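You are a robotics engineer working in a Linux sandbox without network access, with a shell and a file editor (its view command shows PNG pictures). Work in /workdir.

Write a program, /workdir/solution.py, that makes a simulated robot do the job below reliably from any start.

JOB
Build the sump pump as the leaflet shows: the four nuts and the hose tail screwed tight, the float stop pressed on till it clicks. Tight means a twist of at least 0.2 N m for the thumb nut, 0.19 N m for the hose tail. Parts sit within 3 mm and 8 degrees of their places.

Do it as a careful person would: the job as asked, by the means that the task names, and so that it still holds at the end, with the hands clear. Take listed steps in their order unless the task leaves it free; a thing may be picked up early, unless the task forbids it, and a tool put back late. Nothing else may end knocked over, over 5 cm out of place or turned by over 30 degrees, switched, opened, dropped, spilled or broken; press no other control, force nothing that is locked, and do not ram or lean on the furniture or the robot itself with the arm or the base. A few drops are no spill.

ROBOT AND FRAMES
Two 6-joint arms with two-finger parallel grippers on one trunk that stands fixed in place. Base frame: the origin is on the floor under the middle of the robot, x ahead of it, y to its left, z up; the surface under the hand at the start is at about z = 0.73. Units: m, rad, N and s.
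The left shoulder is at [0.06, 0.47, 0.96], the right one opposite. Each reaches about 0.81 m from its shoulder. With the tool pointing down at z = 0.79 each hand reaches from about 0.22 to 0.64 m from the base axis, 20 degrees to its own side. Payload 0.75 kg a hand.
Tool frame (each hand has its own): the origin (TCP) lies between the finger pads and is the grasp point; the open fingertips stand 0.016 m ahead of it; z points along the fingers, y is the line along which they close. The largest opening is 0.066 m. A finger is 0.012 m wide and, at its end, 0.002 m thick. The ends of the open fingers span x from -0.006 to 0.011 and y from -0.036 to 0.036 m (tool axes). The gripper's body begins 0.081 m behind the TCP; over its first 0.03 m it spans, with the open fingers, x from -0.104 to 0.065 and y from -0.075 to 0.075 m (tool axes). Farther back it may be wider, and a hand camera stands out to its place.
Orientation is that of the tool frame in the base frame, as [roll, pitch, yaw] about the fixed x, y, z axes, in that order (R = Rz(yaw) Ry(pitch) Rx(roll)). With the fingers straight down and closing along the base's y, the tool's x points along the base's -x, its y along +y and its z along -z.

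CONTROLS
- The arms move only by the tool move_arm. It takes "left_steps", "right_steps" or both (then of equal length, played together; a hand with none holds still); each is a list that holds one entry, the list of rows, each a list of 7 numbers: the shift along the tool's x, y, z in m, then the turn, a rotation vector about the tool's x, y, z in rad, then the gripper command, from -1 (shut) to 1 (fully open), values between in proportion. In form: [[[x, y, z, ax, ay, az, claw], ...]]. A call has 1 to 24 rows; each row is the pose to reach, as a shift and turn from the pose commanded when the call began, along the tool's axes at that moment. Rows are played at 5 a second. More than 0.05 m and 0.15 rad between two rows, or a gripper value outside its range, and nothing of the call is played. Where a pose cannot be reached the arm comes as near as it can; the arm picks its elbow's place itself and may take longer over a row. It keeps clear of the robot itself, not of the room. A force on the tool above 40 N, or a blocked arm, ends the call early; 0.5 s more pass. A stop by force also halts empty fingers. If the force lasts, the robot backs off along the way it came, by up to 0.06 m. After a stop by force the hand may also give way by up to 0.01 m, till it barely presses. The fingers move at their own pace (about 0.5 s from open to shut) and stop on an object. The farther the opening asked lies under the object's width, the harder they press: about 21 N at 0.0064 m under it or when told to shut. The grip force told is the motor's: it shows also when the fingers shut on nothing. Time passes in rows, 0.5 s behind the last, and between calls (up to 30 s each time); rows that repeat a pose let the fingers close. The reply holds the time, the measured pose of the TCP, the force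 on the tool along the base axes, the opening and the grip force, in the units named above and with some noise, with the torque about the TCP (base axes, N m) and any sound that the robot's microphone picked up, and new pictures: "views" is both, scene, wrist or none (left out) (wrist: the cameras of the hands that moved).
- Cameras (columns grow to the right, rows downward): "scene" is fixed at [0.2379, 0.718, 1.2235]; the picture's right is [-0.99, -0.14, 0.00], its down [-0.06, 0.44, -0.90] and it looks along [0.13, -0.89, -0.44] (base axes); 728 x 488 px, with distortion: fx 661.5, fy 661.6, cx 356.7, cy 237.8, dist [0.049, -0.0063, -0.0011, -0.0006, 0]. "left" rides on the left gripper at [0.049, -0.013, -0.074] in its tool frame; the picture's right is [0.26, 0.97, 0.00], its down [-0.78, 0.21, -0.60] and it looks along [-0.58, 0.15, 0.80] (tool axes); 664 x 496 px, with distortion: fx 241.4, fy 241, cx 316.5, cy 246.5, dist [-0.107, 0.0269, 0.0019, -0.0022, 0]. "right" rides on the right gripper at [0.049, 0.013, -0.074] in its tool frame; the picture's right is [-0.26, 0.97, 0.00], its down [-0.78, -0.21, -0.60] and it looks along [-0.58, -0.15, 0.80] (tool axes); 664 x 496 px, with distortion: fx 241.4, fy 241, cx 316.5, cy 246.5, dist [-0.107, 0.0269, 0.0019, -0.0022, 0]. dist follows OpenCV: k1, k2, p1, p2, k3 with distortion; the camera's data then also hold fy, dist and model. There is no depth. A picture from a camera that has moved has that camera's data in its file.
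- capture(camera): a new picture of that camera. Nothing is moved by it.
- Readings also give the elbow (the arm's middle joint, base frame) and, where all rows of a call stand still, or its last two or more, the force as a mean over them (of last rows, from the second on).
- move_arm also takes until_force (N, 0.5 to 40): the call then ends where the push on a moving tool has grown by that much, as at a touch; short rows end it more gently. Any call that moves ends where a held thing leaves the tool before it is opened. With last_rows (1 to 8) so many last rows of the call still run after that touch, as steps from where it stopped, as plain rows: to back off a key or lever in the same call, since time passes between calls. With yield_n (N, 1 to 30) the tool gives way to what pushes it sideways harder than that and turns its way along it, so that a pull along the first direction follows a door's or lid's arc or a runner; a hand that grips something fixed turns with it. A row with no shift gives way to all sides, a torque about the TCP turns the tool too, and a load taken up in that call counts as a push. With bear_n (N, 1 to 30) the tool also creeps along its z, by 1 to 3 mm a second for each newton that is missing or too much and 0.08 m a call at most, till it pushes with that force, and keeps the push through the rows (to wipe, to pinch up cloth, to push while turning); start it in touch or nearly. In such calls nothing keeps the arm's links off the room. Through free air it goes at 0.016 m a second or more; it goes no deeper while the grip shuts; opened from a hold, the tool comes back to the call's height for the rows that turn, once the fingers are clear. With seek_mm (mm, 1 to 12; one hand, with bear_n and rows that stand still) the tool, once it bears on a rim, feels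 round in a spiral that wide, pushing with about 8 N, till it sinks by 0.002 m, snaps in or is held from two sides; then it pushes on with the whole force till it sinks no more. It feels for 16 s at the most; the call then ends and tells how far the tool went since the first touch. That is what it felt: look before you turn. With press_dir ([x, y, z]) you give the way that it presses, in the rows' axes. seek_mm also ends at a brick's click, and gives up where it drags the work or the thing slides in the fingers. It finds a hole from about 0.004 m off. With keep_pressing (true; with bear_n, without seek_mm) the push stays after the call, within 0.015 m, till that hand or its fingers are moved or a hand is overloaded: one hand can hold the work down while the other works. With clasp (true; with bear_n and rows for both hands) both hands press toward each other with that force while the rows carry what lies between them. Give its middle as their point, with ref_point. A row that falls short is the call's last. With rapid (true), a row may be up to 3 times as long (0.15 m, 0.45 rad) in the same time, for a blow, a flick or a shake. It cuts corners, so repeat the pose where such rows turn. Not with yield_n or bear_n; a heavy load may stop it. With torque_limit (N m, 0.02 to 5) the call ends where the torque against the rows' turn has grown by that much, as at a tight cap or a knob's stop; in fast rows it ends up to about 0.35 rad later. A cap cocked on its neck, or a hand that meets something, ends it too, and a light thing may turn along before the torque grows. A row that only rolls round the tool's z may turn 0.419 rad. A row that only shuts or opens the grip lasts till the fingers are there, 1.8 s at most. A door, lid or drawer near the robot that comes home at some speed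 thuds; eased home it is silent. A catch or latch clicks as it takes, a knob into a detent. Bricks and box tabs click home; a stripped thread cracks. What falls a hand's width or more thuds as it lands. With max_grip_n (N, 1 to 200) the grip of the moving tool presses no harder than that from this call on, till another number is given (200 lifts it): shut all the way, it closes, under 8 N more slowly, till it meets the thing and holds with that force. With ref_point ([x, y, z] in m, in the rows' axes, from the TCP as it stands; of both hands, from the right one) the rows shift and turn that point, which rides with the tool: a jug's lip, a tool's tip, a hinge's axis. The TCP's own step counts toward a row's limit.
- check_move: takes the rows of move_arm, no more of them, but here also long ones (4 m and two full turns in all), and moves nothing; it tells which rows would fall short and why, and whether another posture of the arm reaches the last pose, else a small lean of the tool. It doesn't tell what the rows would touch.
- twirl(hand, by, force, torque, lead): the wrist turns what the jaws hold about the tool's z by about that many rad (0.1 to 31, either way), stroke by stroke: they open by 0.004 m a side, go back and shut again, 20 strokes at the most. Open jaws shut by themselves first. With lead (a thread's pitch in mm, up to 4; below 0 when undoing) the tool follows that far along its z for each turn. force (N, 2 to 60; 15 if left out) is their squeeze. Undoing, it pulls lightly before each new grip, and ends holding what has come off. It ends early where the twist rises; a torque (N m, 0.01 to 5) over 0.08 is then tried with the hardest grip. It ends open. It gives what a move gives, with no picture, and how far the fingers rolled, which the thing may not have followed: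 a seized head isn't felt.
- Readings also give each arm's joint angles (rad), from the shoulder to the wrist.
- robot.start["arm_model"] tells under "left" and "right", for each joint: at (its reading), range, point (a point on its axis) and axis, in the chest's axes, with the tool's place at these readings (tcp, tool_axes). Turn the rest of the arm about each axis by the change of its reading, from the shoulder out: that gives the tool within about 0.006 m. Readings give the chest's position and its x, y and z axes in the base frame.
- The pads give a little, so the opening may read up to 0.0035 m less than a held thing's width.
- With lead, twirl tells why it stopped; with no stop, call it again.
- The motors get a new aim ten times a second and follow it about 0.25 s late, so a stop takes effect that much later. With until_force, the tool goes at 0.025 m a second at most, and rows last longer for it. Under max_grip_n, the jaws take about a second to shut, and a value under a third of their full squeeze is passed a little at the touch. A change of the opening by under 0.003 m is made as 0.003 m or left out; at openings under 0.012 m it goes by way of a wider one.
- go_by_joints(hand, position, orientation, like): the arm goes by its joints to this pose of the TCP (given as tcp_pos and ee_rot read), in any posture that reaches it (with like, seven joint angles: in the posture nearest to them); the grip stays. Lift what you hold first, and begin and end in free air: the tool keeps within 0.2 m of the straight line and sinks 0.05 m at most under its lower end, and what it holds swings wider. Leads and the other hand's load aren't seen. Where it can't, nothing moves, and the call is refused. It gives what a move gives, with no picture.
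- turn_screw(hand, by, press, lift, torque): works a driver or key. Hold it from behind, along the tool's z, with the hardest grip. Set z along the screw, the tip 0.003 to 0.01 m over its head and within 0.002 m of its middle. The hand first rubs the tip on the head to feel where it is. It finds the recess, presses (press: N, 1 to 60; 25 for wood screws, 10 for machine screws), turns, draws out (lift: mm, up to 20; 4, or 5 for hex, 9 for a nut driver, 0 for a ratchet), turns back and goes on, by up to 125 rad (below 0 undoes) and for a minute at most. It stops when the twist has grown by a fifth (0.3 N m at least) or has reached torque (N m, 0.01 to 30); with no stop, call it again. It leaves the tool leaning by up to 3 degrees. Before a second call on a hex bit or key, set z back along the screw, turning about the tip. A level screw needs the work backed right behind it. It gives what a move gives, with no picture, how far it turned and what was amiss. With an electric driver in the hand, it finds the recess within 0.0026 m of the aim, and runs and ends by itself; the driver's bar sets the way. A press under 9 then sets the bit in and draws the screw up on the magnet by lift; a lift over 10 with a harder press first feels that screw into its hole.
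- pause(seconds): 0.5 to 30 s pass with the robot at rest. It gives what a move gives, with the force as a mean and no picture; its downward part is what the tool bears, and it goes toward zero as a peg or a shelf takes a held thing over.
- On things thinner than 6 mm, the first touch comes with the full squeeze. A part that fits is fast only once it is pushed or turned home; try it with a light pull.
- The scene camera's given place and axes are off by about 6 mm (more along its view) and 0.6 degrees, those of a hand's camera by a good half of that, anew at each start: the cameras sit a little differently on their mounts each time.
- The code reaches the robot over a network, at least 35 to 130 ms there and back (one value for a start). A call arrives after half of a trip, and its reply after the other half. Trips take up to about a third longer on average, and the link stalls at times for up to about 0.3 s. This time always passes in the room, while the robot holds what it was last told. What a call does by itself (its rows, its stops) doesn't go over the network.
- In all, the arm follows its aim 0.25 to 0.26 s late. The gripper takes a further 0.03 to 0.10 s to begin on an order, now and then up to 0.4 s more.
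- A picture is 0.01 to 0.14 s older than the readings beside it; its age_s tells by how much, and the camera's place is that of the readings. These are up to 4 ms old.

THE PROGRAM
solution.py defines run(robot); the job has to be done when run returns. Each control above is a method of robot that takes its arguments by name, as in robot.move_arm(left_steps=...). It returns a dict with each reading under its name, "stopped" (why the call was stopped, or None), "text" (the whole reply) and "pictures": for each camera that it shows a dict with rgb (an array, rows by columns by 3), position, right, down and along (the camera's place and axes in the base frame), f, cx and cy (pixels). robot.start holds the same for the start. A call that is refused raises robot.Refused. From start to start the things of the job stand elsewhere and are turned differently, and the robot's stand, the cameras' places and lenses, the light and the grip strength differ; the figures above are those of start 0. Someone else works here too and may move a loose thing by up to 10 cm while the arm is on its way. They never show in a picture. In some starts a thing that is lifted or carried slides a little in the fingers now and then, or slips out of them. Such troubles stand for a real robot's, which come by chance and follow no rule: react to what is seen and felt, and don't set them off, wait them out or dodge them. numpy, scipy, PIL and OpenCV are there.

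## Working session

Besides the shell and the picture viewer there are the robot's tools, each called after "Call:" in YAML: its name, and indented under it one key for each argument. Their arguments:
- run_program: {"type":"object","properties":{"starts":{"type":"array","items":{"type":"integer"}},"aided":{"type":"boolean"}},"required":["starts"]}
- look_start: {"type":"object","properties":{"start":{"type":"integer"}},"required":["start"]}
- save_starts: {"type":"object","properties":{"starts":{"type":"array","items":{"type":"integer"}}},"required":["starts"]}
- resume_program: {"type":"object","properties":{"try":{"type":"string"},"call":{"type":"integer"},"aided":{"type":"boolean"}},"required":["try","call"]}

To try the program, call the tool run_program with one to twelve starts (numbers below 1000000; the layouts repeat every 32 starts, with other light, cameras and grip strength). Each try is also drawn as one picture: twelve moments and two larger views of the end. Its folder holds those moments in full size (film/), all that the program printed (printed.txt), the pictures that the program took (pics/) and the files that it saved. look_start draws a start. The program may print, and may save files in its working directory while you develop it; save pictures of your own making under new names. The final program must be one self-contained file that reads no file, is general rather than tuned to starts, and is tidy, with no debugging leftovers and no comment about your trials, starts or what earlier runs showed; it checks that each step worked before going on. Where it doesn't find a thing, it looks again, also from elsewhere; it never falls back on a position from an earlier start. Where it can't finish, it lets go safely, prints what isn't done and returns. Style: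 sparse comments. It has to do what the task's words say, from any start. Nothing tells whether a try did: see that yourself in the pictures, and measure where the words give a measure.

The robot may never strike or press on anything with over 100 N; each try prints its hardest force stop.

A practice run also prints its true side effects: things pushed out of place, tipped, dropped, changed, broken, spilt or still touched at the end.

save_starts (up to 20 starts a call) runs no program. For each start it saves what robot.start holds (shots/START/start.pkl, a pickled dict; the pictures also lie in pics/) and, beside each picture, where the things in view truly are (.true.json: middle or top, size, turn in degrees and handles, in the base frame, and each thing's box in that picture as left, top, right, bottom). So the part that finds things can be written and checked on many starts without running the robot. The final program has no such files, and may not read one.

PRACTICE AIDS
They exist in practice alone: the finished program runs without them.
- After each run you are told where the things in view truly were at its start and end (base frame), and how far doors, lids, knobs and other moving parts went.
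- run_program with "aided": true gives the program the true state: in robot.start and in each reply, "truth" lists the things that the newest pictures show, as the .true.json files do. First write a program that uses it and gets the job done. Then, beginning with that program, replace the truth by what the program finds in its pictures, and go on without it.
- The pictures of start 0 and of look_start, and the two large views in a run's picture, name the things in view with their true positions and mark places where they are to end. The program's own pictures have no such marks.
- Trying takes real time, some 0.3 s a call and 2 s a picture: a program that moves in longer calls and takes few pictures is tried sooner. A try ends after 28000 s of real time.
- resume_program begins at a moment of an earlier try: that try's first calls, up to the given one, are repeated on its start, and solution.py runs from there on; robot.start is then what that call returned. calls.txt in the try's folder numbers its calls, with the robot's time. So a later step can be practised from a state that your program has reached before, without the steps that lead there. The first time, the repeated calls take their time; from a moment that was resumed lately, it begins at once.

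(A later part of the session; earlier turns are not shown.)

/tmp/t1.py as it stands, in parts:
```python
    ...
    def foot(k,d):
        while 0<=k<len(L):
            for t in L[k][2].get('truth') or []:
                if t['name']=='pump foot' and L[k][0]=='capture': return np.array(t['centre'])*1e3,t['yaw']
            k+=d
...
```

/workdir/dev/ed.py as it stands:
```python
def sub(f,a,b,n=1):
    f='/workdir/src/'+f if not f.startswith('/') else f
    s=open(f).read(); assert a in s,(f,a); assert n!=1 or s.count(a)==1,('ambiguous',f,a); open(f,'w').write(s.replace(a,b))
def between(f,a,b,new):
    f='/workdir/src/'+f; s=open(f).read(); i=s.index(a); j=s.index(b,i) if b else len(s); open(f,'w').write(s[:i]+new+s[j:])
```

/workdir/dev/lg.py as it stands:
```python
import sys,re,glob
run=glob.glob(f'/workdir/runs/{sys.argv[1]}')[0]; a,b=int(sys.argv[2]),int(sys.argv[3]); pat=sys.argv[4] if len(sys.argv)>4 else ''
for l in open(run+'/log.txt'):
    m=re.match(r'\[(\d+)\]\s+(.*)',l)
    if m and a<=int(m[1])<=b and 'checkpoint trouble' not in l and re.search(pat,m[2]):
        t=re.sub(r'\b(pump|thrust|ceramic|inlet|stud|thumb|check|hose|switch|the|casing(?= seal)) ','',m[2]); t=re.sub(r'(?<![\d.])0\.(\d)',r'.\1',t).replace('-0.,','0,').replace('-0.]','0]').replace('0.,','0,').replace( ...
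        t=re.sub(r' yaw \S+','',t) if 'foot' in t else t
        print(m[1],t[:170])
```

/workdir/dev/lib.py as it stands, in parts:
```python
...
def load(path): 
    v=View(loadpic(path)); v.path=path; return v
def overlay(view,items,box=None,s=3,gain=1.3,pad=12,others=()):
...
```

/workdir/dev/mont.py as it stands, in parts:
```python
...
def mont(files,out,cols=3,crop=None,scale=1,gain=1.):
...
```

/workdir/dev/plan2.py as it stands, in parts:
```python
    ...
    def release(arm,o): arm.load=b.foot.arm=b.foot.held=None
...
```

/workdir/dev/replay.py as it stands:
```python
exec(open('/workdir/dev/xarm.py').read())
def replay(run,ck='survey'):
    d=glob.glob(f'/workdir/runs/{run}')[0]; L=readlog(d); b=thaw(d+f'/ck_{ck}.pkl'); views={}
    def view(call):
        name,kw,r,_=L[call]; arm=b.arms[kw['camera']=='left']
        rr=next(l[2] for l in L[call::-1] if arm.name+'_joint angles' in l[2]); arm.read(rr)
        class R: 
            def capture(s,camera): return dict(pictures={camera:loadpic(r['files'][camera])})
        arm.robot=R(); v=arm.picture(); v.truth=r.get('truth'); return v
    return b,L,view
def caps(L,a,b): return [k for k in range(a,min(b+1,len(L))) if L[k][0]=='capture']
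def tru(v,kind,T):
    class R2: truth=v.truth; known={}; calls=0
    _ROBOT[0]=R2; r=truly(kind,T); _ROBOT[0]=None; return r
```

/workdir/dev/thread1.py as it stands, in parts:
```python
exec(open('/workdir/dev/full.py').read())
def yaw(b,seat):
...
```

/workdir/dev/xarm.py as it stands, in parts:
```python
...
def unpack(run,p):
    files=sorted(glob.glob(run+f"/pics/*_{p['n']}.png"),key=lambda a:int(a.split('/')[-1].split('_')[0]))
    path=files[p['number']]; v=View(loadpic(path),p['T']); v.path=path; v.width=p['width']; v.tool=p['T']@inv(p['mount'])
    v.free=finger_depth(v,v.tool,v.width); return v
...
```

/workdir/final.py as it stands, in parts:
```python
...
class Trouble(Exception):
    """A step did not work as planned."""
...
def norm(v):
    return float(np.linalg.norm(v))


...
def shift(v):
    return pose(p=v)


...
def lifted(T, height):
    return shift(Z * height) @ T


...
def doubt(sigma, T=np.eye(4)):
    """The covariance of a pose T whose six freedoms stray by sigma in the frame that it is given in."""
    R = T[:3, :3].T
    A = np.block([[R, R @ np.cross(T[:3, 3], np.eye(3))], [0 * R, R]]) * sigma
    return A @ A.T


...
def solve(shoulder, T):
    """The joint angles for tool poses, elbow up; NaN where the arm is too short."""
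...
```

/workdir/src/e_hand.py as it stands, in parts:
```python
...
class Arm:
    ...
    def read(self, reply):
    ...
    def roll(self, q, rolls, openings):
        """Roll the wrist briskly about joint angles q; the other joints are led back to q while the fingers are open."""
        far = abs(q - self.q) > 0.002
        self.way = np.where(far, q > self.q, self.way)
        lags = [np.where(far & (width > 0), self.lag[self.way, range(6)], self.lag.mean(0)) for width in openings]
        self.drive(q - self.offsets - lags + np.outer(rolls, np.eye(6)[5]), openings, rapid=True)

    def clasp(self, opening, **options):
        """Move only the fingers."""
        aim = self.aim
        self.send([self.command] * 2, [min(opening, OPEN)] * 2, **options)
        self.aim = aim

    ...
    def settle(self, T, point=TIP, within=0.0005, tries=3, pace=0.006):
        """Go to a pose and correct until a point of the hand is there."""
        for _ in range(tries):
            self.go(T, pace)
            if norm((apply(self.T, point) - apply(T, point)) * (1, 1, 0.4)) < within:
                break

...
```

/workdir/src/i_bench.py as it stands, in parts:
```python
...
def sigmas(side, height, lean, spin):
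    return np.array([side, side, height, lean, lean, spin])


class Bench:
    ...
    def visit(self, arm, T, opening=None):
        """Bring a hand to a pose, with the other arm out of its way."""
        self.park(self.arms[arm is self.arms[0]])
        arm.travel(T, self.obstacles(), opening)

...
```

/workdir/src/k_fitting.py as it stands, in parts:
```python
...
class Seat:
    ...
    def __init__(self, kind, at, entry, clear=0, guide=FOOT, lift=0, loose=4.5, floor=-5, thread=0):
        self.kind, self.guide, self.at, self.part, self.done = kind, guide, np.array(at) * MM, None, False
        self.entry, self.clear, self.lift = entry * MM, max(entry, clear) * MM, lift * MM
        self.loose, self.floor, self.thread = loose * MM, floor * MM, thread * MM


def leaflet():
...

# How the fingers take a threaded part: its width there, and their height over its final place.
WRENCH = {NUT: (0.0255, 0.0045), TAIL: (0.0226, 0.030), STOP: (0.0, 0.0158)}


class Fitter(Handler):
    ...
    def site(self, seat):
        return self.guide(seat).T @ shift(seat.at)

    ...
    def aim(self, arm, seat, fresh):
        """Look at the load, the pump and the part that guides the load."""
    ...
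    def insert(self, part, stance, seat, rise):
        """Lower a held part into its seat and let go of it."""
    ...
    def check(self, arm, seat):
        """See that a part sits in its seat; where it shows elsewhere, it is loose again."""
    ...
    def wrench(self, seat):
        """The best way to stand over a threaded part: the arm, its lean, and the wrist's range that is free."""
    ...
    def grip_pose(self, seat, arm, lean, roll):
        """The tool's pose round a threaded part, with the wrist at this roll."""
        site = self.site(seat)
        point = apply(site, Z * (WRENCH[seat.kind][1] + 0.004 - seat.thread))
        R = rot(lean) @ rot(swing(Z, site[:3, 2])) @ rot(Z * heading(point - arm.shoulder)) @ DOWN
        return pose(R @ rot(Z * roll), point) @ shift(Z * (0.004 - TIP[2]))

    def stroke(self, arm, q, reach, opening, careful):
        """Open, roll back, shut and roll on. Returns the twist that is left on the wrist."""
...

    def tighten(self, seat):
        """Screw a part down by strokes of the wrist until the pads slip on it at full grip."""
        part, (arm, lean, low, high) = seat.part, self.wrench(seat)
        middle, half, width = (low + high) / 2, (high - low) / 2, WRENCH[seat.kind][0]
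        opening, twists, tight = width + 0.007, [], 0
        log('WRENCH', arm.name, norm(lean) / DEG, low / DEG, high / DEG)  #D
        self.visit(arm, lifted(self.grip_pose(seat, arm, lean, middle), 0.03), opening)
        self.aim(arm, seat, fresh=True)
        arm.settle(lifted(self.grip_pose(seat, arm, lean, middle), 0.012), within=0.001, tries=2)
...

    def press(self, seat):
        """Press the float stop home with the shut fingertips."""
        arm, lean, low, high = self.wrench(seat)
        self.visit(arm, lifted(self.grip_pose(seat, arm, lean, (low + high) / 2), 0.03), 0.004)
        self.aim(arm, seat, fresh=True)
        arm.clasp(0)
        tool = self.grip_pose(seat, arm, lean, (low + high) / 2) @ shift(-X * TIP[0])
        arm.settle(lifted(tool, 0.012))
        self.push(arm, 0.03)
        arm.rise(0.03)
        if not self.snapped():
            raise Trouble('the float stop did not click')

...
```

```bash
cd /workdir; ls runs | tail -2; cat runs/042*/log.txt | grep -v "see " | cut -c1-130
```

```text
041_start61
042_start45
[1026] WRENCH hose tail right -160.43 4.01
[1035] start roll -0.05 M 0.00 off [0.2,-0.,-0.5] F [1.7, 1.9, -1.0] yaw None
[1040] undo roll 20.70 M -0.23 off [0.2,0.3,-0.5] F [1.0, 0.7, -1.5] yaw (83.0, 0.828)
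[1042] undo roll 17.25 M -0.25 off [0.8,0.4,-0.3] F [1.1, 2.0, -0.1] yaw (83.0, 0.828)
[1044] undo roll 13.82 M -0.31 off [1.2,0.4,-0.3] F [1.9, 2.1, 0.6] yaw (83.0, 0.828)
[1046] undo roll 10.41 M -0.26 off [1.1,0.3,-0.5] F [0.8, 0.8, 0.6] yaw (83.0, 0.828)
[1048] undo roll 6.76 M -0.26 off [1.1,0.3,-0.5] F [2.1, 1.9, 0.0] yaw (83.0, 0.828)
[1050] undo roll 3.12 M -0.23 off [1.2,0.2,-0.5] F [1.2, 1.8, -0.1] yaw None
[1052] undo roll -0.08 M -0.27 off [0.9,0.3,-0.6] F [2.1, 2.0, -0.1] yaw None
[1054] undo roll -3.12 M -0.31 off [1.3,0.3,-0.6] F [0.5, 2.0, 0.2] yaw None
[1056] undo roll -6.74 M -0.29 off [1.4,0.3,-0.7] F [-0.2, 1.2, -0.4] yaw None
[1058] undo roll -10.12 M -0.24 off [1.4,0.4,-0.9] F [1.3, 0.7, 0.2] yaw None
[1060] undo roll -13.58 M -0.32 off [1.8,0.3,-1.] F [4.1, 2.1, 0.7] yaw None
[1062] undo roll -16.93 M -0.34 off [2.5,-0.,-0.7] F [3.7, 3.4, -0.4] yaw None
[1064] redo roll -15.37 M 0.22 off [2.2,0.1,-1.] F [0.8, -1.5, -0.2] yaw None
[1066] redo roll -12.19 M 0.27 off [1.8,0.2,-1.2] F [1.1, 0.9, -1.3] yaw None
[1068] redo roll -9.00 M 0.30 off [1.4,0.4,-1.2] F [2.9, 2.9, -0.3] yaw None
[1070] redo roll -5.10 M 0.23 off [0.9,0.5,-1.4] F [-1.6, -1.6, -3.3] yaw None
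[1072] redo roll -1.93 M 0.30 off [1.2,0.4,-1.4] F [-1.7, -0.2, 0.3] yaw None
[1074] redo roll 1.42 M 0.28 off [1.7,0.5,-1.6] F [-1.1, -1.8, -0.3] yaw None
[1076] redo roll 4.76 M 0.35 off [2.5,0.5,-1.7] F [-0.7, -2.6, 0.4] yaw (83.0, 0.828)
[1078] redo roll 8.54 M 0.12 off [3.2,0.7,-1.7] F [-1.6, -3.1, -2.1] yaw (83.0, 0.828)
[1080] redo roll 11.87 M 0.23 off [3.7,0.9,-1.5] F [0.7, -2.7, -0.1] yaw (83.0, 0.828)
[1082] redo roll 15.48 M 0.29 off [4.2,1.2,-1.6] F [0.6, -2.5, -0.2] yaw (83.0, 0.828)
[1084] redo roll 18.77 M 0.21 off [4.8,1.6,-1.4] F [-0.2, -1.6, 1.0] yaw (83.0, 0.828)
[1086] redo roll 22.27 M 0.23 off [5.2,2.1,-1.5] F [-3.3, -5.2, -0.9] yaw (83.0, 0.828)
[1088] redo roll 25.92 M 0.24 off [5.7,2.6,-1.4] F [-3.0, -6.1, 0.0] yaw (83.0, 0.828)
[1090] redo roll 29.05 M 0.41 off [6.,3.1,-1.3] F [-3.0, -5.2, -1.0] yaw (82.0, 0.828)
[1092] redo roll 32.25 M 0.42 off [5.8,3.3,-1.4] F [-3.2, -5.9, 0.6] yaw (79.0, 0.828)
[1098]    !! right stopped in row 2 (right hand): the torque grew by the amount asked; the commanded pose is now the measured one
[1099] slow 0.1 True roll -21.20 M -0.25 off [1.3,0.,-1.4] F [-0.8, -0.4, 0.0] yaw (79.0, 0.828)
[1104]    !! right stopped in row 3 (right hand): the torque grew by the amount asked; the commanded pose is now the measured one
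[1105] slow 0.15 True roll -20.97 M -0.23 off [0.3,0.3,0.7] F [-0.9, -0.3, -0.2] yaw (79.0, 0.828)
[1112]    !! right stopped in row 3 (right hand): the torque grew by the amount asked; the commanded pose is now the measured one
[1113] slow 0.2 True roll -20.01 M -0.23 off [-0.4,0.7,1.7] F [-1.1, -1.7, -0.9] yaw (79.0, 0.828)
[1120] slow 0.25 False roll 21.38 M 0.29 off [-1.3,-0.5,-2.1] F [2.0, 2.0, -0.5] yaw (79.0, 0.828)
[1127] slow 0.3 False roll 22.20 M 0.19 off [4.7,1.4,-1.4] F [-4.1, -6.4, 1.0] yaw (79.0, 0.828)
[1129] opened roll 22.74 M 0.02 off [2.1,-0.8,-1.7] F [0.6, 0.4, -0.8] yaw (79.0, 0.828)
[1136] undone roll -21.92 M -0.29 off [-2.3,1.2,-1.2] F [-2.6, -1.1, 2.8] yaw (79.0, 0.828)
[1143] fast 0.1 False roll 22.10 M 0.19 off [-1.4,-0.5,-2.3] F [-1.9, -0.3, 0.7] yaw (79.0, 0.828)
[1147]    !! right stopped in row 2 (right hand): the torque grew by the amount asked; the commanded pose is now the measured one
[1148] fast 0.1 True roll -20.68 M -0.21 off [0.2,0.6,0.6] F [-0.1, -0.1, -0.3] yaw (79.0, 0.828)
[1156] undone roll -21.79 M -0.27 off [-2.,1.1,-1.1] F [-2.4, -0.7, 0.8] yaw (79.0, 0.828)
[1162]    !! right stopped in row 2 (right hand): the torque grew by the amount asked; the commanded pose is now the measured one
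[1163] fast 0.15 True roll -18.70 M -0.25 off [0.6,0.2,0.] F [0.3, -0.1, 0.3] yaw (79.0, 0.828)
[1169]    !! right stopped in row 2 (right hand): the torque grew by the amount asked; the commanded pose is now the measured one
[1170] fast 0.15 True roll -17.93 M -0.23 off [2.9,-0.4,0.] F [1.6, 0.9, 4.1] yaw None
[1178] undone roll -22.49 M -0.21 off [-0.5,0.8,0.1] F [2.0, 3.0, 3.8] yaw (79.0, 0.828)
[1182]    !! right stopped in row 2 (right hand): the torque grew by the amount asked; the commanded pose is now the measured one
[1183] fast 0.2 True roll -4.57 M -0.31 off [0.6,0.4,0.3] F [0.8, 0.4, 2.2] yaw None
[1190]    !! right stopped in row 2 (right hand): the torque grew by the amount asked; the commanded pose is now the measured one
[1191] fast 0.2 True roll -16.73 M -0.28 off [2.5,-0.2,-0.4] F [0.8, 0.1, 0.5] yaw None
[1193] WRENCH thumb nut right -48.13 20.05
[1202] start roll 0.06 M 0.00 off [0.1,0.3,1.] F [-0.6, -1.2, -1.0] yaw (-173.0, 0.811)
[1208] undo roll 20.83 M -0.25 off [-0.3,-0.1,0.2] F [0.0, -0.2, 0.7] yaw (-173.0, 0.811)
[1210] undo roll 17.11 M -0.25 off [-0.3,-0.1,0.2] F [1.1, 0.5, 1.0] yaw (-172.0, 0.811)
[1212] undo roll 13.91 M -0.13 off [-0.3,-0.1,-0.] F [0.5, 1.0, 0.8] yaw (-172.0, 0.811)
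[1214] undo roll 10.18 M -0.19 off [-0.,0.1,-0.] F [0.1, 0.5, 0.1] yaw (-172.0, 0.811)
[1216] undo roll 6.89 M -0.26 off [0.7,-0.1,-0.2] F [-0.4, -0.4, 0.2] yaw (-171.0, 0.811)
[1218] undo roll 3.49 M -0.31 off [1.2,0.1,-0.2] F [-1.1, -1.2, -0.9] yaw (-171.0, 0.811)
[1220] undo roll 0.20 M -0.28 off [1.4,-0.1,-0.2] F [-0.1, -1.0, 0.3] yaw (-168.0, 0.811)
[1222] undo roll -3.29 M -0.27 off [1.3,-0.1,-0.2] F [0.5, -1.1, -0.5] yaw (-164.0, 0.811)
[1224] undo roll -6.91 M -0.16 off [1.3,-0.1,-0.2] F [0.6, -0.1, -0.7] yaw (-161.0, 0.811)
[1226] undo roll -10.52 M -0.18 off [1.1,-0.1,-0.3] F [-0.7, -0.6, -0.9] yaw (-157.0, 0.811)
[1228] undo roll -14.11 M -0.13 off [1.3,-0.2,-0.1] F [-0.1, -0.3, 1.1] yaw (-154.0, 0.811)
[1230] undo roll -17.32 M -0.11 off [1.3,-0.2,-0.1] F [0.1, 1.4, -0.4] yaw (-150.0, 0.811)
[1232] redo roll -15.56 M 0.13 off [1.4,-0.1,-0.2] F [0.4, -0.7, -0.5] yaw (-152.0, 0.811)
[1234] redo roll -11.97 M 0.21 off [1.3,-0.2,-0.3] F [-1.2, -0.1, 0.2] yaw (-155.0, 0.811)
[1236] redo roll -8.39 M 0.21 off [1.3,-0.1,-0.2] F [-0.8, -0.5, 0.5] yaw (-158.0, 0.811)
[1238] redo roll -5.31 M 0.22 off [1.3,-0.1,-0.2] F [-0.5, 0.1, -0.5] yaw (-160.0, 0.811)
[1240] redo roll -1.90 M 0.28 off [1.3,-0.1,-0.2] F [0.5, 0.3, 0.6] yaw (-163.0, 0.811)
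[1242] redo roll 1.43 M 0.30 off [1.1,-0.,-0.5] F [-0.8, 0.2, 0.8] yaw (-165.0, 0.811)
[1244] redo roll 4.94 M 0.33 off [1.,-0.,-0.5] F [0.2, 0.5, 0.8] yaw (-167.0, 0.811)
[1246] redo roll 8.37 M 0.29 off [0.9,0.1,-0.6] F [-0.2, 0.4, 0.1] yaw (-168.0, 0.811)
[1248] redo roll 11.79 M 0.21 off [0.4,-0.1,-0.6] F [0.5, -0.6, 0.4] yaw (-169.0, 0.811)
[1250] redo roll 15.28 M 0.23 off [-0.2,-0.3,-0.7] F [1.0, -0.1, 0.1] yaw (-169.0, 0.811)
[1252] redo roll 19.40 M 0.16 off [0.6,-0.2,-0.5] F [-1.1, -0.5, 0.3] yaw (-169.0, 0.811)
[1254] redo roll 22.23 M 0.21 off [0.5,-0.2,-0.4] F [-0.4, -0.4, 0.4] yaw (-169.0, 0.811)
[1256] redo roll 25.75 M 0.33 off [0.8,-0.2,-0.4] F [-3.3, -1.7, 1.3] yaw (-170.0, 0.811)
[1258] redo roll 28.94 M 0.34 off [1.1,0.1,-0.4] F [-2.0, -0.7, 2.5] yaw (-171.0, 0.811)
[1260] redo roll 32.42 M 0.33 off [1.7,0.5,-0.3] F [-2.5, -1.6, 0.1] yaw (-171.0, 0.811)
[1265]    !! right stopped in row 3 (right hand): the torque grew by the amount asked; the commanded pose is now the measured one
[1266] slow 0.1 True roll -19.79 M -0.28 off [0.4,-0.1,-0.1] F [-0.9, -0.4, -0.3] yaw (-171.0, 0.811)
[1273]    !! right stopped in row 3 (right hand): the torque grew by the amount asked; the commanded pose is now the measured one
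[1274] slow 0.15 True roll -19.21 M -0.27 off [0.5,-0.,-0.5] F [-1.0, 0.3, 1.5] yaw (-171.0, 0.811)
[1281]    !! right stopped in row 3 (right hand): the torque grew by the amount asked; the commanded pose is now the measured one
[1282] slow 0.2 True roll -17.18 M -0.19 off [-1.4,0.7,-0.7] F [1.7, 0.5, 1.0] yaw (-171.0, 0.811)
[1289]    !! right stopped in row 3 (right hand): the torque grew by the amount asked; the commanded pose is now the measured one
[1290] slow 0.25 True roll -13.61 M -0.15 off [-0.4,0.5,0.] F [1.6, 1.0, 0.4] yaw (-171.0, 0.811)
[1298] slow 0.3 False roll 22.27 M 0.23 off [-0.6,-0.4,-0.5] F [1.0, 0.3, 0.4] yaw (-172.0, 0.811)
[1300] opened roll 22.72 M 0.01 off [0.,0.2,-0.6] F [0.0, -1.1, 0.3] yaw (-172.0, 0.811)
[1307] undone roll -22.12 M -0.17 off [-1.8,1.4,-6.] F [0.3, 1.0, -0.4] yaw (-146.0, 0.811)
[1311]    !! right stopped in row 2 (right hand): the torque grew by the amount asked; the commanded pose is now the measured one
[1312] fast 0.1 True roll -7.92 M -0.14 off [-0.5,0.1,-0.] F [0.0, 0.9, 1.1] yaw (-154.0, 0.811)
[1318]    !! right stopped in row 2 (right hand): the torque grew by the amount asked; the commanded pose is now the measured one
[1319] fast 0.1 True roll -16.83 M -0.07 off [-0.,0.3,1.3] F [-1.7, -0.1, 1.2] yaw (-145.0, 0.811)
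[1327] undone roll -22.99 M -0.04 off [0.2,0.3,-1.] F [0.5, 1.0, 0.2] yaw (-99.0, 0.812)
[1332] fast 0.15 False roll 22.38 M 0.08 off [0.6,0.1,1.5] F [-2.2, -1.4, 1.8] yaw (-144.0, 0.811)
[1338]    !! right stopped in row 2 (right hand): the torque grew by the amount asked; the commanded pose is now the measured one
[1339] fast 0.15 True roll 4.69 M -0.28 off [0.2,-0.,-0.7] F [0.8, 0.1, 0.4] yaw (-170.0, 0.811)
[1345] undone roll -22.18 M -0.04 off [0.4,0.1,1.] F [-1.2, -0.7, 2.2] yaw (-125.0, 0.811)
[1350]    !! right stopped in row 2 (right hand): the torque grew by the amount asked; the commanded pose is now the measured one
[1351] fast 0.2 True roll 22.82 M -0.05 off [1.1,0.3,-0.4] F [0.0, 0.2, 1.0] yaw (-165.0, 0.811)
[1356]    !! right stopped in row 2 (right hand): the torque grew by the amount asked; the commanded pose is now the measured one
[1357] fast 0.2 True roll -16.23 M -0.08 off [0.4,0.2,0.9] F [-0.2, -0.1, 1.6] yaw (-152.0, 0.811)
[1359] WRENCH thumb nut right -128.34 -64.17
[1366] start roll -0.02 M 0.03 off [0.,-0.2,0.7] F [0.7, 0.8, 0.4] yaw (-2.0, 0.811)
[1373] undo roll 20.03 M -0.26 off [-0.1,-0.5,-0.5] F [-1.7, -1.3, -0.4] yaw (-2.0, 0.811)
[1375] undo roll 16.82 M -0.27 off [-0.3,-0.5,-0.5] F [-2.6, -0.7, -0.2] yaw (-1.0, 0.811)
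[1377] undo roll 13.13 M -0.25 off [-0.5,-0.4,-0.5] F [-2.0, -0.2, -0.2] yaw (-1.0, 0.811)
[1379] undo roll 9.92 M -0.31 off [-0.5,-0.3,-0.6] F [-2.5, -0.5, 0.5] yaw (2.0, 0.811)
[1381] undo roll 6.70 M -0.29 off [-0.5,-0.3,-0.6] F [-1.5, -0.9, 0.5] yaw (5.0, 0.811)
[1383] undo roll 2.84 M -0.23 off [-0.5,-0.2,-0.6] F [-1.9, -2.2, -0.9] yaw (9.0, 0.811)
[1385] undo roll -0.33 M -0.25 off [-0.4,-0.1,-0.6] F [-2.1, -2.1, 0.3] yaw (12.0, 0.811)
[1387] undo roll -4.27 M -0.17 off [-0.5,0.,-0.6] F [-1.5, -3.4, -0.1] yaw (16.0, 0.811)
[1389] undo roll -7.58 M -0.15 off [-0.5,0.,-0.6] F [-1.6, -1.0, 2.1] yaw (19.0, 0.811)
[1391] undo roll -11.40 M -0.12 off [-0.4,0.1,-0.6] F [-1.3, -2.5, 2.8] yaw (23.0, 0.811)
[1393] undo roll -14.73 M -0.16 off [-0.3,0.2,-0.6] F [-0.6, -1.5, 2.6] yaw (26.0, 0.811)
[1395] undo roll -18.13 M -0.11 off [-0.3,0.1,-0.6] F [-1.1, -1.5, 2.8] yaw (30.0, 0.811)
[1397] redo roll -15.65 M 0.09 off [-0.4,0.2,-0.6] F [-3.0, -2.1, -0.1] yaw (27.0, 0.811)
[1399] redo roll -12.36 M 0.13 off [-0.4,0.2,-0.6] F [-1.9, -1.7, 0.6] yaw (24.0, 0.811)
[1401] redo roll -9.22 M 0.17 off [-0.4,0.,-0.7] F [-1.2, -0.7, 0.7] yaw (22.0, 0.811)
[1403] redo roll -5.30 M 0.18 off [-0.3,0.,-0.7] F [-1.7, -1.8, -0.7] yaw (20.0, 0.811)
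[1405] redo roll -2.42 M 0.21 off [-0.3,-0.1,-0.7] F [-1.0, -1.9, -0.1] yaw (18.0, 0.811)
[1407] redo roll 0.74 M 0.18 off [-0.2,-0.2,-0.6] F [-0.9, -1.2, 0.0] yaw (16.0, 0.811)
[1409] redo roll 4.33 M 0.23 off [-0.,-0.3,-0.8] F [-0.9, -2.2, -0.3] yaw (13.0, 0.811)
[1411] redo roll 7.81 M 0.31 off [-0.1,-0.3,-0.7] F [-0.5, -1.6, -0.2] yaw (11.0, 0.811)
[1413] redo roll 11.35 M 0.27 off [0.,-0.4,-0.8] F [-0.8, -2.7, 0.4] yaw (8.0, 0.811)
[1415] redo roll 14.62 M 0.28 off [-0.1,-0.4,-0.8] F [-1.6, -1.5, 0.0] yaw (6.0, 0.811)
[1417] redo roll 18.04 M 0.28 off [-0.2,-0.6,-0.8] F [-0.9, -2.8, -0.5] yaw (5.0, 0.811)
[1419] redo roll 21.62 M 0.23 off [-0.1,-0.7,-0.8] F [-1.5, -1.8, 0.4] yaw (4.0, 0.811)
[1421] redo roll 25.43 M 0.21 off [-0.4,-0.9,-0.8] F [-2.1, -1.7, 0.0] yaw (4.0, 0.811)
[1423] redo roll 28.36 M 0.22 off [-1.1,-1.2,-1.] F [-0.2, -0.7, 1.9] yaw (4.0, 0.811)
[1425] redo roll 32.14 M 0.18 off [-0.7,-1.3,-1.] F [-1.3, -2.2, 0.0] yaw (3.0, 0.811)
[1430]    !! right stopped in row 2 (right hand): the torque grew by the amount asked; the commanded pose is now the measured one
[1431] slow 0.1 True roll -21.40 M -0.22 off [0.3,-0.2,-0.8] F [-0.1, -1.1, 1.0] yaw (8.0, 0.811)
[1437]    !! right stopped in row 3 (right hand): the torque grew by the amount asked; the commanded pose is now the measured one
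[1438] slow 0.15 True roll -17.28 M -0.19 off [0.6,-0.1,0.4] F [0.3, -0.7, 0.5] yaw (9.0, 0.811)
[1444]    !! right stopped in row 3 (right hand): the torque grew by the amount asked; the commanded pose is now the measured one
[1445] slow 0.2 True roll -15.36 M -0.26 off [1.3,-0.4,-0.4] F [-0.2, -0.9, 1.3] yaw (7.0, 0.811)
[1451]    !! right stopped in row 4 (right hand): the torque grew by the amount asked; the commanded pose is now the measured one
[1452] slow 0.25 True roll -8.02 M -0.19 off [-0.5,-0.2,-0.5] F [-0.3, 0.2, 0.9] yaw (4.0, 0.811)
[1459]    !! right stopped in row 8 (right hand): the torque grew by the amount asked; the commanded pose is now the measured one
[1460] slow 0.3 True roll 22.06 M 0.11 off [8.,2.4,-0.4] F [-0.8, -1.6, 1.7] yaw (3.0, 0.811)
[1462] opened roll 22.03 M 0.01 off [7.6,2.3,-0.4] F [0.7, 0.3, 0.2] yaw (3.0, 0.811)
[1468] undone roll -22.03 M -0.11 off [0.9,0.1,0.3] F [1.7, 1.8, -1.1] yaw (38.0, 0.811)
[1474]    !! right stopped in row 2 (right hand): the torque grew by the amount asked; the commanded pose is now the measured one
[1475] fast 0.1 True roll 11.65 M -0.27 off [-0.5,-0.3,0.4] F [-0.5, -0.2, 1.8] yaw (5.0, 0.811)
[1482]    !! right stopped in row 2 (right hand): the torque grew by the amount asked; the commanded pose is now the measured one
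[1483] fast 0.1 True roll -16.97 M -0.27 off [-2.6,1.3,-0.] F [-1.9, -1.2, 0.8] yaw (6.0, 0.811)
[1491] undone roll -22.43 M -0.02 off [0.1,1.1,-0.8] F [-1.3, -1.1, -0.6] yaw (52.0, 0.811)
[1498] fast 0.15 False roll 22.32 M 0.22 off [0.6,0.5,0.4] F [1.1, 0.6, 0.2] yaw (14.0, 0.811)
[1504]    !! right stopped in row 2 (right hand): the torque grew by the amount asked; the commanded pose is now the measured one
[1505] fast 0.15 True roll -15.97 M -0.13 off [3.7,-0.2,-1.] F [1.7, 1.0, -0.6] yaw (-1.0, 0.811)
[1511] undone roll -22.07 M -0.10 off [0.9,0.6,-0.7] F [0.9, 1.0, 3.9] yaw (37.0, 0.811)
[1515]    !! right stopped in row 2 (right hand): the torque grew by the amount asked; the commanded pose is now the measured one
[1516] fast 0.2 True roll 17.50 M -0.17 off [-1.1,-0.,-0.] F [-0.3, 0.5, 0.4] yaw (3.0, 0.811)
[1521]    !! right stopped in row 2 (right hand): the torque grew by the amount asked; the commanded pose is now the measured one
[1522] fast 0.2 True roll -4.87 M -0.11 off [9.4,0.1,-0.2] F [2.9, 0.3, 0.4] yaw (-3.0, 0.811)
```

```bash
cd /workdir; cat > /tmp/e1.py <<'E'
import sys; sys.path.insert(0,'/workdir/dev')
from ed import *
sub('k_fitting.py','''        self.loose, self.floor, self.thread = loose * MM, floor * MM, thread * MM
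''','''        self.loose, self.floor, self.thread = loose * MM, floor * MM, thread * MM
        self.turned, self.twists, self.tight = 0, [], 0
''')
sub('k_fitting.py','''# How the fingers take a threaded part: its width there, and their height over its final place.
WRENCH = {NUT: (0.0255, 0.0045), TAIL: (0.0226, 0.030), STOP: (0.0, 0.0158)}
''','''# How the fingers take a threaded part: its width there, their height over its final place, the turn that is surely free.
WRENCH = {NUT: (0.0255, 0.0045, 34), TAIL: (0.0226, 0.030, 13), STOP: (0.0, 0.0158, 0)}
TIGHT = 5
''')
between('k_fitting.py','    def tighten(self, seat):','    def press(self, seat):','''    def screw(self, seat, arm, lean, middle, half):
        """Turn a part, by short strokes near its end, until the pads slip on it; False if the fingers lose it."""
        width, _, free = WRENCH[seat.kind]
        opening, end, astray, was_near = width + 0.007, seat.turned + 1.5 * free + 6, True, False
        for count in itertools.count():
            if seat.tight >= TIGHT or seat.turned > end:
                return True
            near = seat.turned > free or seat.tight > 0
            if astray or near != was_near or count % 12 == 0:
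                arm.clasp(opening)
                if count:
                    arm.roll(q, [0], [opening])
                if count % 12 == 0:
                    self.aim(arm, seat, fresh=False)
                tool = self.grip_pose(seat, arm, lean, middle) @ shift(-X * 0.002 * near)
                arm.settle(tool, within=0.0006)
                q = solve(arm.shoulder, tool)
            reach = min(half, 0.25 if seat.tight else 0.36 if near else 0.8)
            twist = self.stroke(arm, q, reach, opening, careful=seat.tight > 0)
            log('  stroke', count, twist, arm.width / MM, gap(tool, arm.T)[:3] / MM, arm.reply[arm.name + '_wrist_force'], seat.turned)  #D
            if abs(arm.width - width) > 0.004:
                return False
            seat.twists.append(twist)
            seat.turned, astray, was_near = seat.turned + 2 * reach, norm(gap(tool, arm.T)[:3]) > 0.004, near
            hard = twist > min(np.median(seat.twists[:8]), 0.11) + 0.085
            seat.tight = seat.tight + 1 if hard else max(0, seat.tight - 0.5 * (not astray))

    def tighten(self, seat):
        part, (arm, lean, low, high) = seat.part, self.wrench(seat)
        middle, opening = (low + high) / 2, WRENCH[seat.kind][0] + 0.007
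        log('WRENCH', arm.name, norm(lean) / DEG, low / DEG, high / DEG)  #D
        self.visit(arm, lifted(self.grip_pose(seat, arm, lean, middle), 0.03), opening)
        self.aim(arm, seat, fresh=True)
        arm.settle(lifted(self.grip_pose(seat, arm, lean, middle), 0.012), within=0.001, tries=2)
        held = self.screw(seat, arm, lean, middle, (high - low) / 2)
        self.release(arm, opening)
        view = self.aim(arm, seat, fresh=False)
        home = self.site(seat) @ shift(-Z * seat.thread)
        found = max((self.see(view, part, lifted(home, h), doubt(sigmas(0.0007, 0.003, 0.02, 0.002)))
                     for h in (0, seat.thread)), key=lambda f: f.score)
        left = gap(home, found.T)[2]
        log('TIGHT', part.kind.name, seat.tight, len(seat.twists), left / MM)  #D
        if seat.tight < TIGHT and not found.good:
            self.check(arm, seat)
        if not held or (left > 0.003 if found.good else seat.tight < TIGHT):
            seat.tight = min(seat.tight, TIGHT - 2) * (left < 0.003)
            raise Trouble(f'the {part.kind.name} is not tight')
        part.T, part.place = home, inv(self.foot.T) @ home

''')
E
python3 /tmp/e1.py; export OMP_NUM_THREADS=1 OPENBLAS_NUM_THREADS=1; for s in 34 36 40 43 44 45 47 55 56 61; do python3 - <<E
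import re
L=open('/workdir/runs/041_start$s/log.txt').read().split('\n'); on=None
for l in L:
    if 'PLAN pump casing' in l and 'take -' in l or 'PLAN pump motor' in l and 'take -' in l: on=re.sub(r'.*PLAN pump (\w+).* put (\w+) \S+ at \S+',r'\1 \2',l); out=[]
    elif on and 'see pump foot' in l: w=l.split(); out.append(w[4]+'/'+w[5])
    elif on and 'wiggle' in l: out.append('w')
    elif on and ('left [' in l or '  left' in l or 'TROUBLE' in l): print($s,on,*out,l.split('] ')[1][:30]); on=None
E
done
```

```text
34 casing left grasp 12 lean 12 w 17 0.59/253 0.65/264 0.66/368   left -4.51 [0.7,0.4,-0.
34 motor right grasp 0 lean 1 w 57 0.78/351 0.75/412 0.74/408   left -4.01 [0.4,0.,0.5
36 casing left grasp 15 lean 15 w 17 0.66/208 0.71/218 0.65/165   left -4.33 [0.1,0.8,0.2
36 motor right grasp 24 lean 24 w 58 0.68/293 TROUBLE the pump motor has to 
36 motor right grasp 17 lean 17 w 58 0.66/288 0.69/303 0.73/256 w   left -4.21 [0.7,-0.3,0.3
40 casing left grasp 0 lean 0 w 7 0.59/147 0.59/151 0.66/226 w   left -2.56 [-2.5,1.4,1.9
40 motor right grasp 0 lean 0 w 58 0.75/385 0.77/387 0.76/365   left -4.31 [0.1,0.1,0.2
43 casing left grasp 0 lean 1 w 7 0.48/124 0.60/107 0.61/176 w w   left 38.82 [-0.4,-1.3,43.3
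43 casing left grasp 1 lean 4 w 7 0.58/113 0.58/131 0.63/181 w w   left 40.46 [0.6,0.7,45.
43 casing left grasp 7 lean 7 w 7 0.62/100 0.59/110 0.53/170 w w   left 11.11 [-0.2,-0.2,46.6
43 casing left grasp 7 lean 7 w 7 0.57/111 0.59/116 0.54/170 w w   left 8.88 [-0.3,-2.5,44.4
43 casing left grasp 7 lean 6 w 7 0.60/110 0.60/113 0.50/181 w w   left 10.41 [2.1,-0.7,45.9
43 casing left grasp 8 lean 9 w 7 0.58/108 0.59/150 0.52/171 w w   left -32.39 [2.6,-0.7,3.1
43 motor right grasp 5 lean 5 w 58 0.71/290 0.69/342 0.66/271 w w   left -4.95 [0.4,-0.5,-0.5
44 casing left grasp 36 lean 36 w 35 0.19/17 0.55/111 TROUBLE the pump was not seen 
44 casing left grasp 36 lean 36 w 35 0.22/17 0.64/125 TROUBLE the pump was not seen 
44 casing left grasp 36 lean 36 w 35 0.09/13 0.46/124 TROUBLE the pump was not seen 
44 casing left grasp 36 lean 36 w 35 0.10/1 0.49/122 TROUBLE the pump was not seen 
44 casing left grasp 36 lean 36 w 35 0.31/7 0.55/111 TROUBLE the pump was not seen 
44 casing left grasp 35 lean 35 w 35 0.11/1 0.64/126 TROUBLE the pump was not seen 
44 casing left grasp 35 lean 36 w 35 0.10/14 0.59/112 TROUBLE the pump was not seen 
44 casing left grasp 35 lean 35 w 35 0.13/7 0.64/129 TROUBLE the pump was not seen 
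45 casing left grasp 36 lean 36 w 17 0.62/199 0.58/222 0.65/180   left -4.36 [-1.6,0.3,0.1
45 motor right grasp 23 lean 23 w 57 0.68/328 0.71/308 0.72/272   left -4.32 [0.7,-0.1,0.2
47 casing left grasp 12 lean 12 w 17 0.60/237 0.63/241 0.62/243   left -4.28 [1.,0.6,0.2
55 casing left grasp 24 lean 24 w 17 0.59/298 0.58/298 0.54/259   left -4.41 [0.3,-0.6,0.1
55 motor right grasp 4 lean 5 w 57 0.76/152 0.76/196 0.73/144 w   left -4.39 [0.6,0.1,0.1
56 casing left grasp 5 lean 5 w 17 0.67/207 TROUBLE the pump casing has to
56 casing left grasp 10 lean 10 w 17 0.65/237 0.64/237 0.66/236   left -5.00 [0.6,0.7,-0.5
61 casing left grasp 12 lean 11 w 17 0.58/257 0.56/255 0.61/250 w w w w   left -4.09 [1.,0.2,0.4
61 motor right grasp 1 lean 1 w 57 0.75/389 0.75/408 0.74/439   left -4.13 [0.6,-0.5,0.4
```

```bash
cd /workdir; export OMP_NUM_THREADS=1 OPENBLAS_NUM_THREADS=1; python3 dev/lg.py 041_start61 212 250 | cut -c1-130 | head -50; cat > /tmp/v1.py <<'E'
exec(open('/workdir/dev/replay.py').read())
def fitsof(run,a,b,kind=None):
    d=glob.glob(f'/workdir/runs/{run}')[0]; f=open(d+'/fits.pkl','rb'); out=[]
    while True:
        try: r=pickle.load(f)
        except EOFError: return out
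        if a<=r['call']<=b and kind in(None,r['kind']): out.append(r)
ims=[]
for run,a,b in (('041_start61',212,230),('041_start43',210,230)):
    for r in fitsof(run,a,b,'pump foot')[1:3]:
        v=unpack(f'/workdir/runs/{run}',r); c=[x for x in fitsof(run,r['call'],r['call'],'pump casing')][-1]
        ims.append(overlay(v,[(FOOT.shape,r['P'])],box=(130,0,560,260),s=2,others=[(CASING.shape,c['P'])],gain=1.6))
mont(ims,'/tmp/m.png',2)
E
python3 /tmp/v1.py
```

```text
212 see casing .65 611 col .87 [.5,-.3,0] [0,-.3,.1] e -4.0,.4,-1.0 tilt .3/0 yaw -19/-19.0
212 PLAN casing .2 direct take - put left .2 at [400.5,-95.7,771.1] grasp 12 lean 11 w 17
214 see casing .74 610 col .96 [0,-.1,-.1] [0,.2,0] e -2.8,.3,-1.4 tilt .8/1 yaw -89/-90.0
214 see foot .58 257 col .96 [-1.4,-.4,-.4] [.3,.2,-.1] e -3.2,.5,-.4 tilt .4/0
217 see casing .74 611 col .96 [0,0,0] [0,.1,0] e -3.1,1.0,-1.0 tilt .9/1 yaw -89/-90.0
217 see foot .56 255 col .96 [-.4,.2,0.] [.1,.2,0.] e -3.1,.8,-.4 tilt .6/0
220 see casing .74 611 col .97 [0,0,0] [-.1,.1,0] e -2.9,.7,-.9 tilt .9/1 yaw -89/-90.0
220 see foot .61 250 col .94 [.3,-.3,-.1] [0,-.1,0.] e -3.4,.5,-.4 tilt .5/0
223 start [-1.7,1.,45.6] [.1,.1,.4]
224 lower 42.59 [1.7,.5,45.6] [-1.8,2.7,-.1]
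225 lower 39.59 [-.6,-.1,38.3] [.1,-.2,-.7]
226 lower 36.59 [-.6,-.6,36.7] [.1,1.8,-.5]
227 lower 35.50 [-.6,-.5,36.6] [.6,1.9,-.2]
228 lower 31.65 [1.1,.2,37.4] [-2.8,4.2,-.2]
229 wiggle 1.50 [.5,.2,35.8] [1.6,-3.6,-1.2]
230 lower 35.50 [.7,-.4,36.7] [.6,1.0,-2.6]
231 lower 31.70 [.7,.1,33.7] [1.0,-.4,.1]
232 lower 26.70 [1.,.6,31.2] [-3.7,7.7,.1]
233 wiggle 1.50 [0,.6,28.6] [2.3,-6.0,-.2]
234 lower 23.55 [.9,.9,28.6] [-1.9,2.7,.1]
235 wiggle 1.50 [.1,.3,24.6] [2.7,-5.8,-2.0]
236 lower 19.59 [0,.2,19.9] [-.7,2.3,-.6]
237 lower 14.59 [1.1,-.5,17.5] [-.4,1.6,1.5]
238 lower 9.59 [0,-.2,11.1] [-.8,2.0,.7]
239 lower 4.59 [.9,.2,9.9] [-4.6,10.7,3.4]
240 wiggle 1.50 [.1,.2,7.9] [.7,-3.7,-2.7]
241 lower 2.87 [.8,.5,7.4] [-4.6,8.6,1.9]
242 lower -2.13 [.5,-.1,1.1] [-1.1,2.3,1.3]
243 lower -5.00 [.9,.4,.5] [-1.8,2.9,6.5]
244 see casing .73 568 col .99 [.2,-.2,-.1] [-.2,.1,-.2] e -2.9,.6,-1.1 tilt .3/0 yaw -90/-90.0
244 left -4.09 [1.,.2,.4] [0,-.3,-.1]
249 see foot .74 279 col .92 [.2,-.1,.2] [0,0,-.1] e -3.4,.4,-.2 tilt .5/0
249 see casing .75 671 col .99 [.8,.2,0] [-.1,0,-.1] e -3.0,.6,-1.4 tilt .4/0 yaw -90/-90.0
249 CHECK casing True [.8,.2,0] [-.1,0,-.1]
249 checkpoint 03casing call 249 t 396.40 real 554 cpu 24
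```

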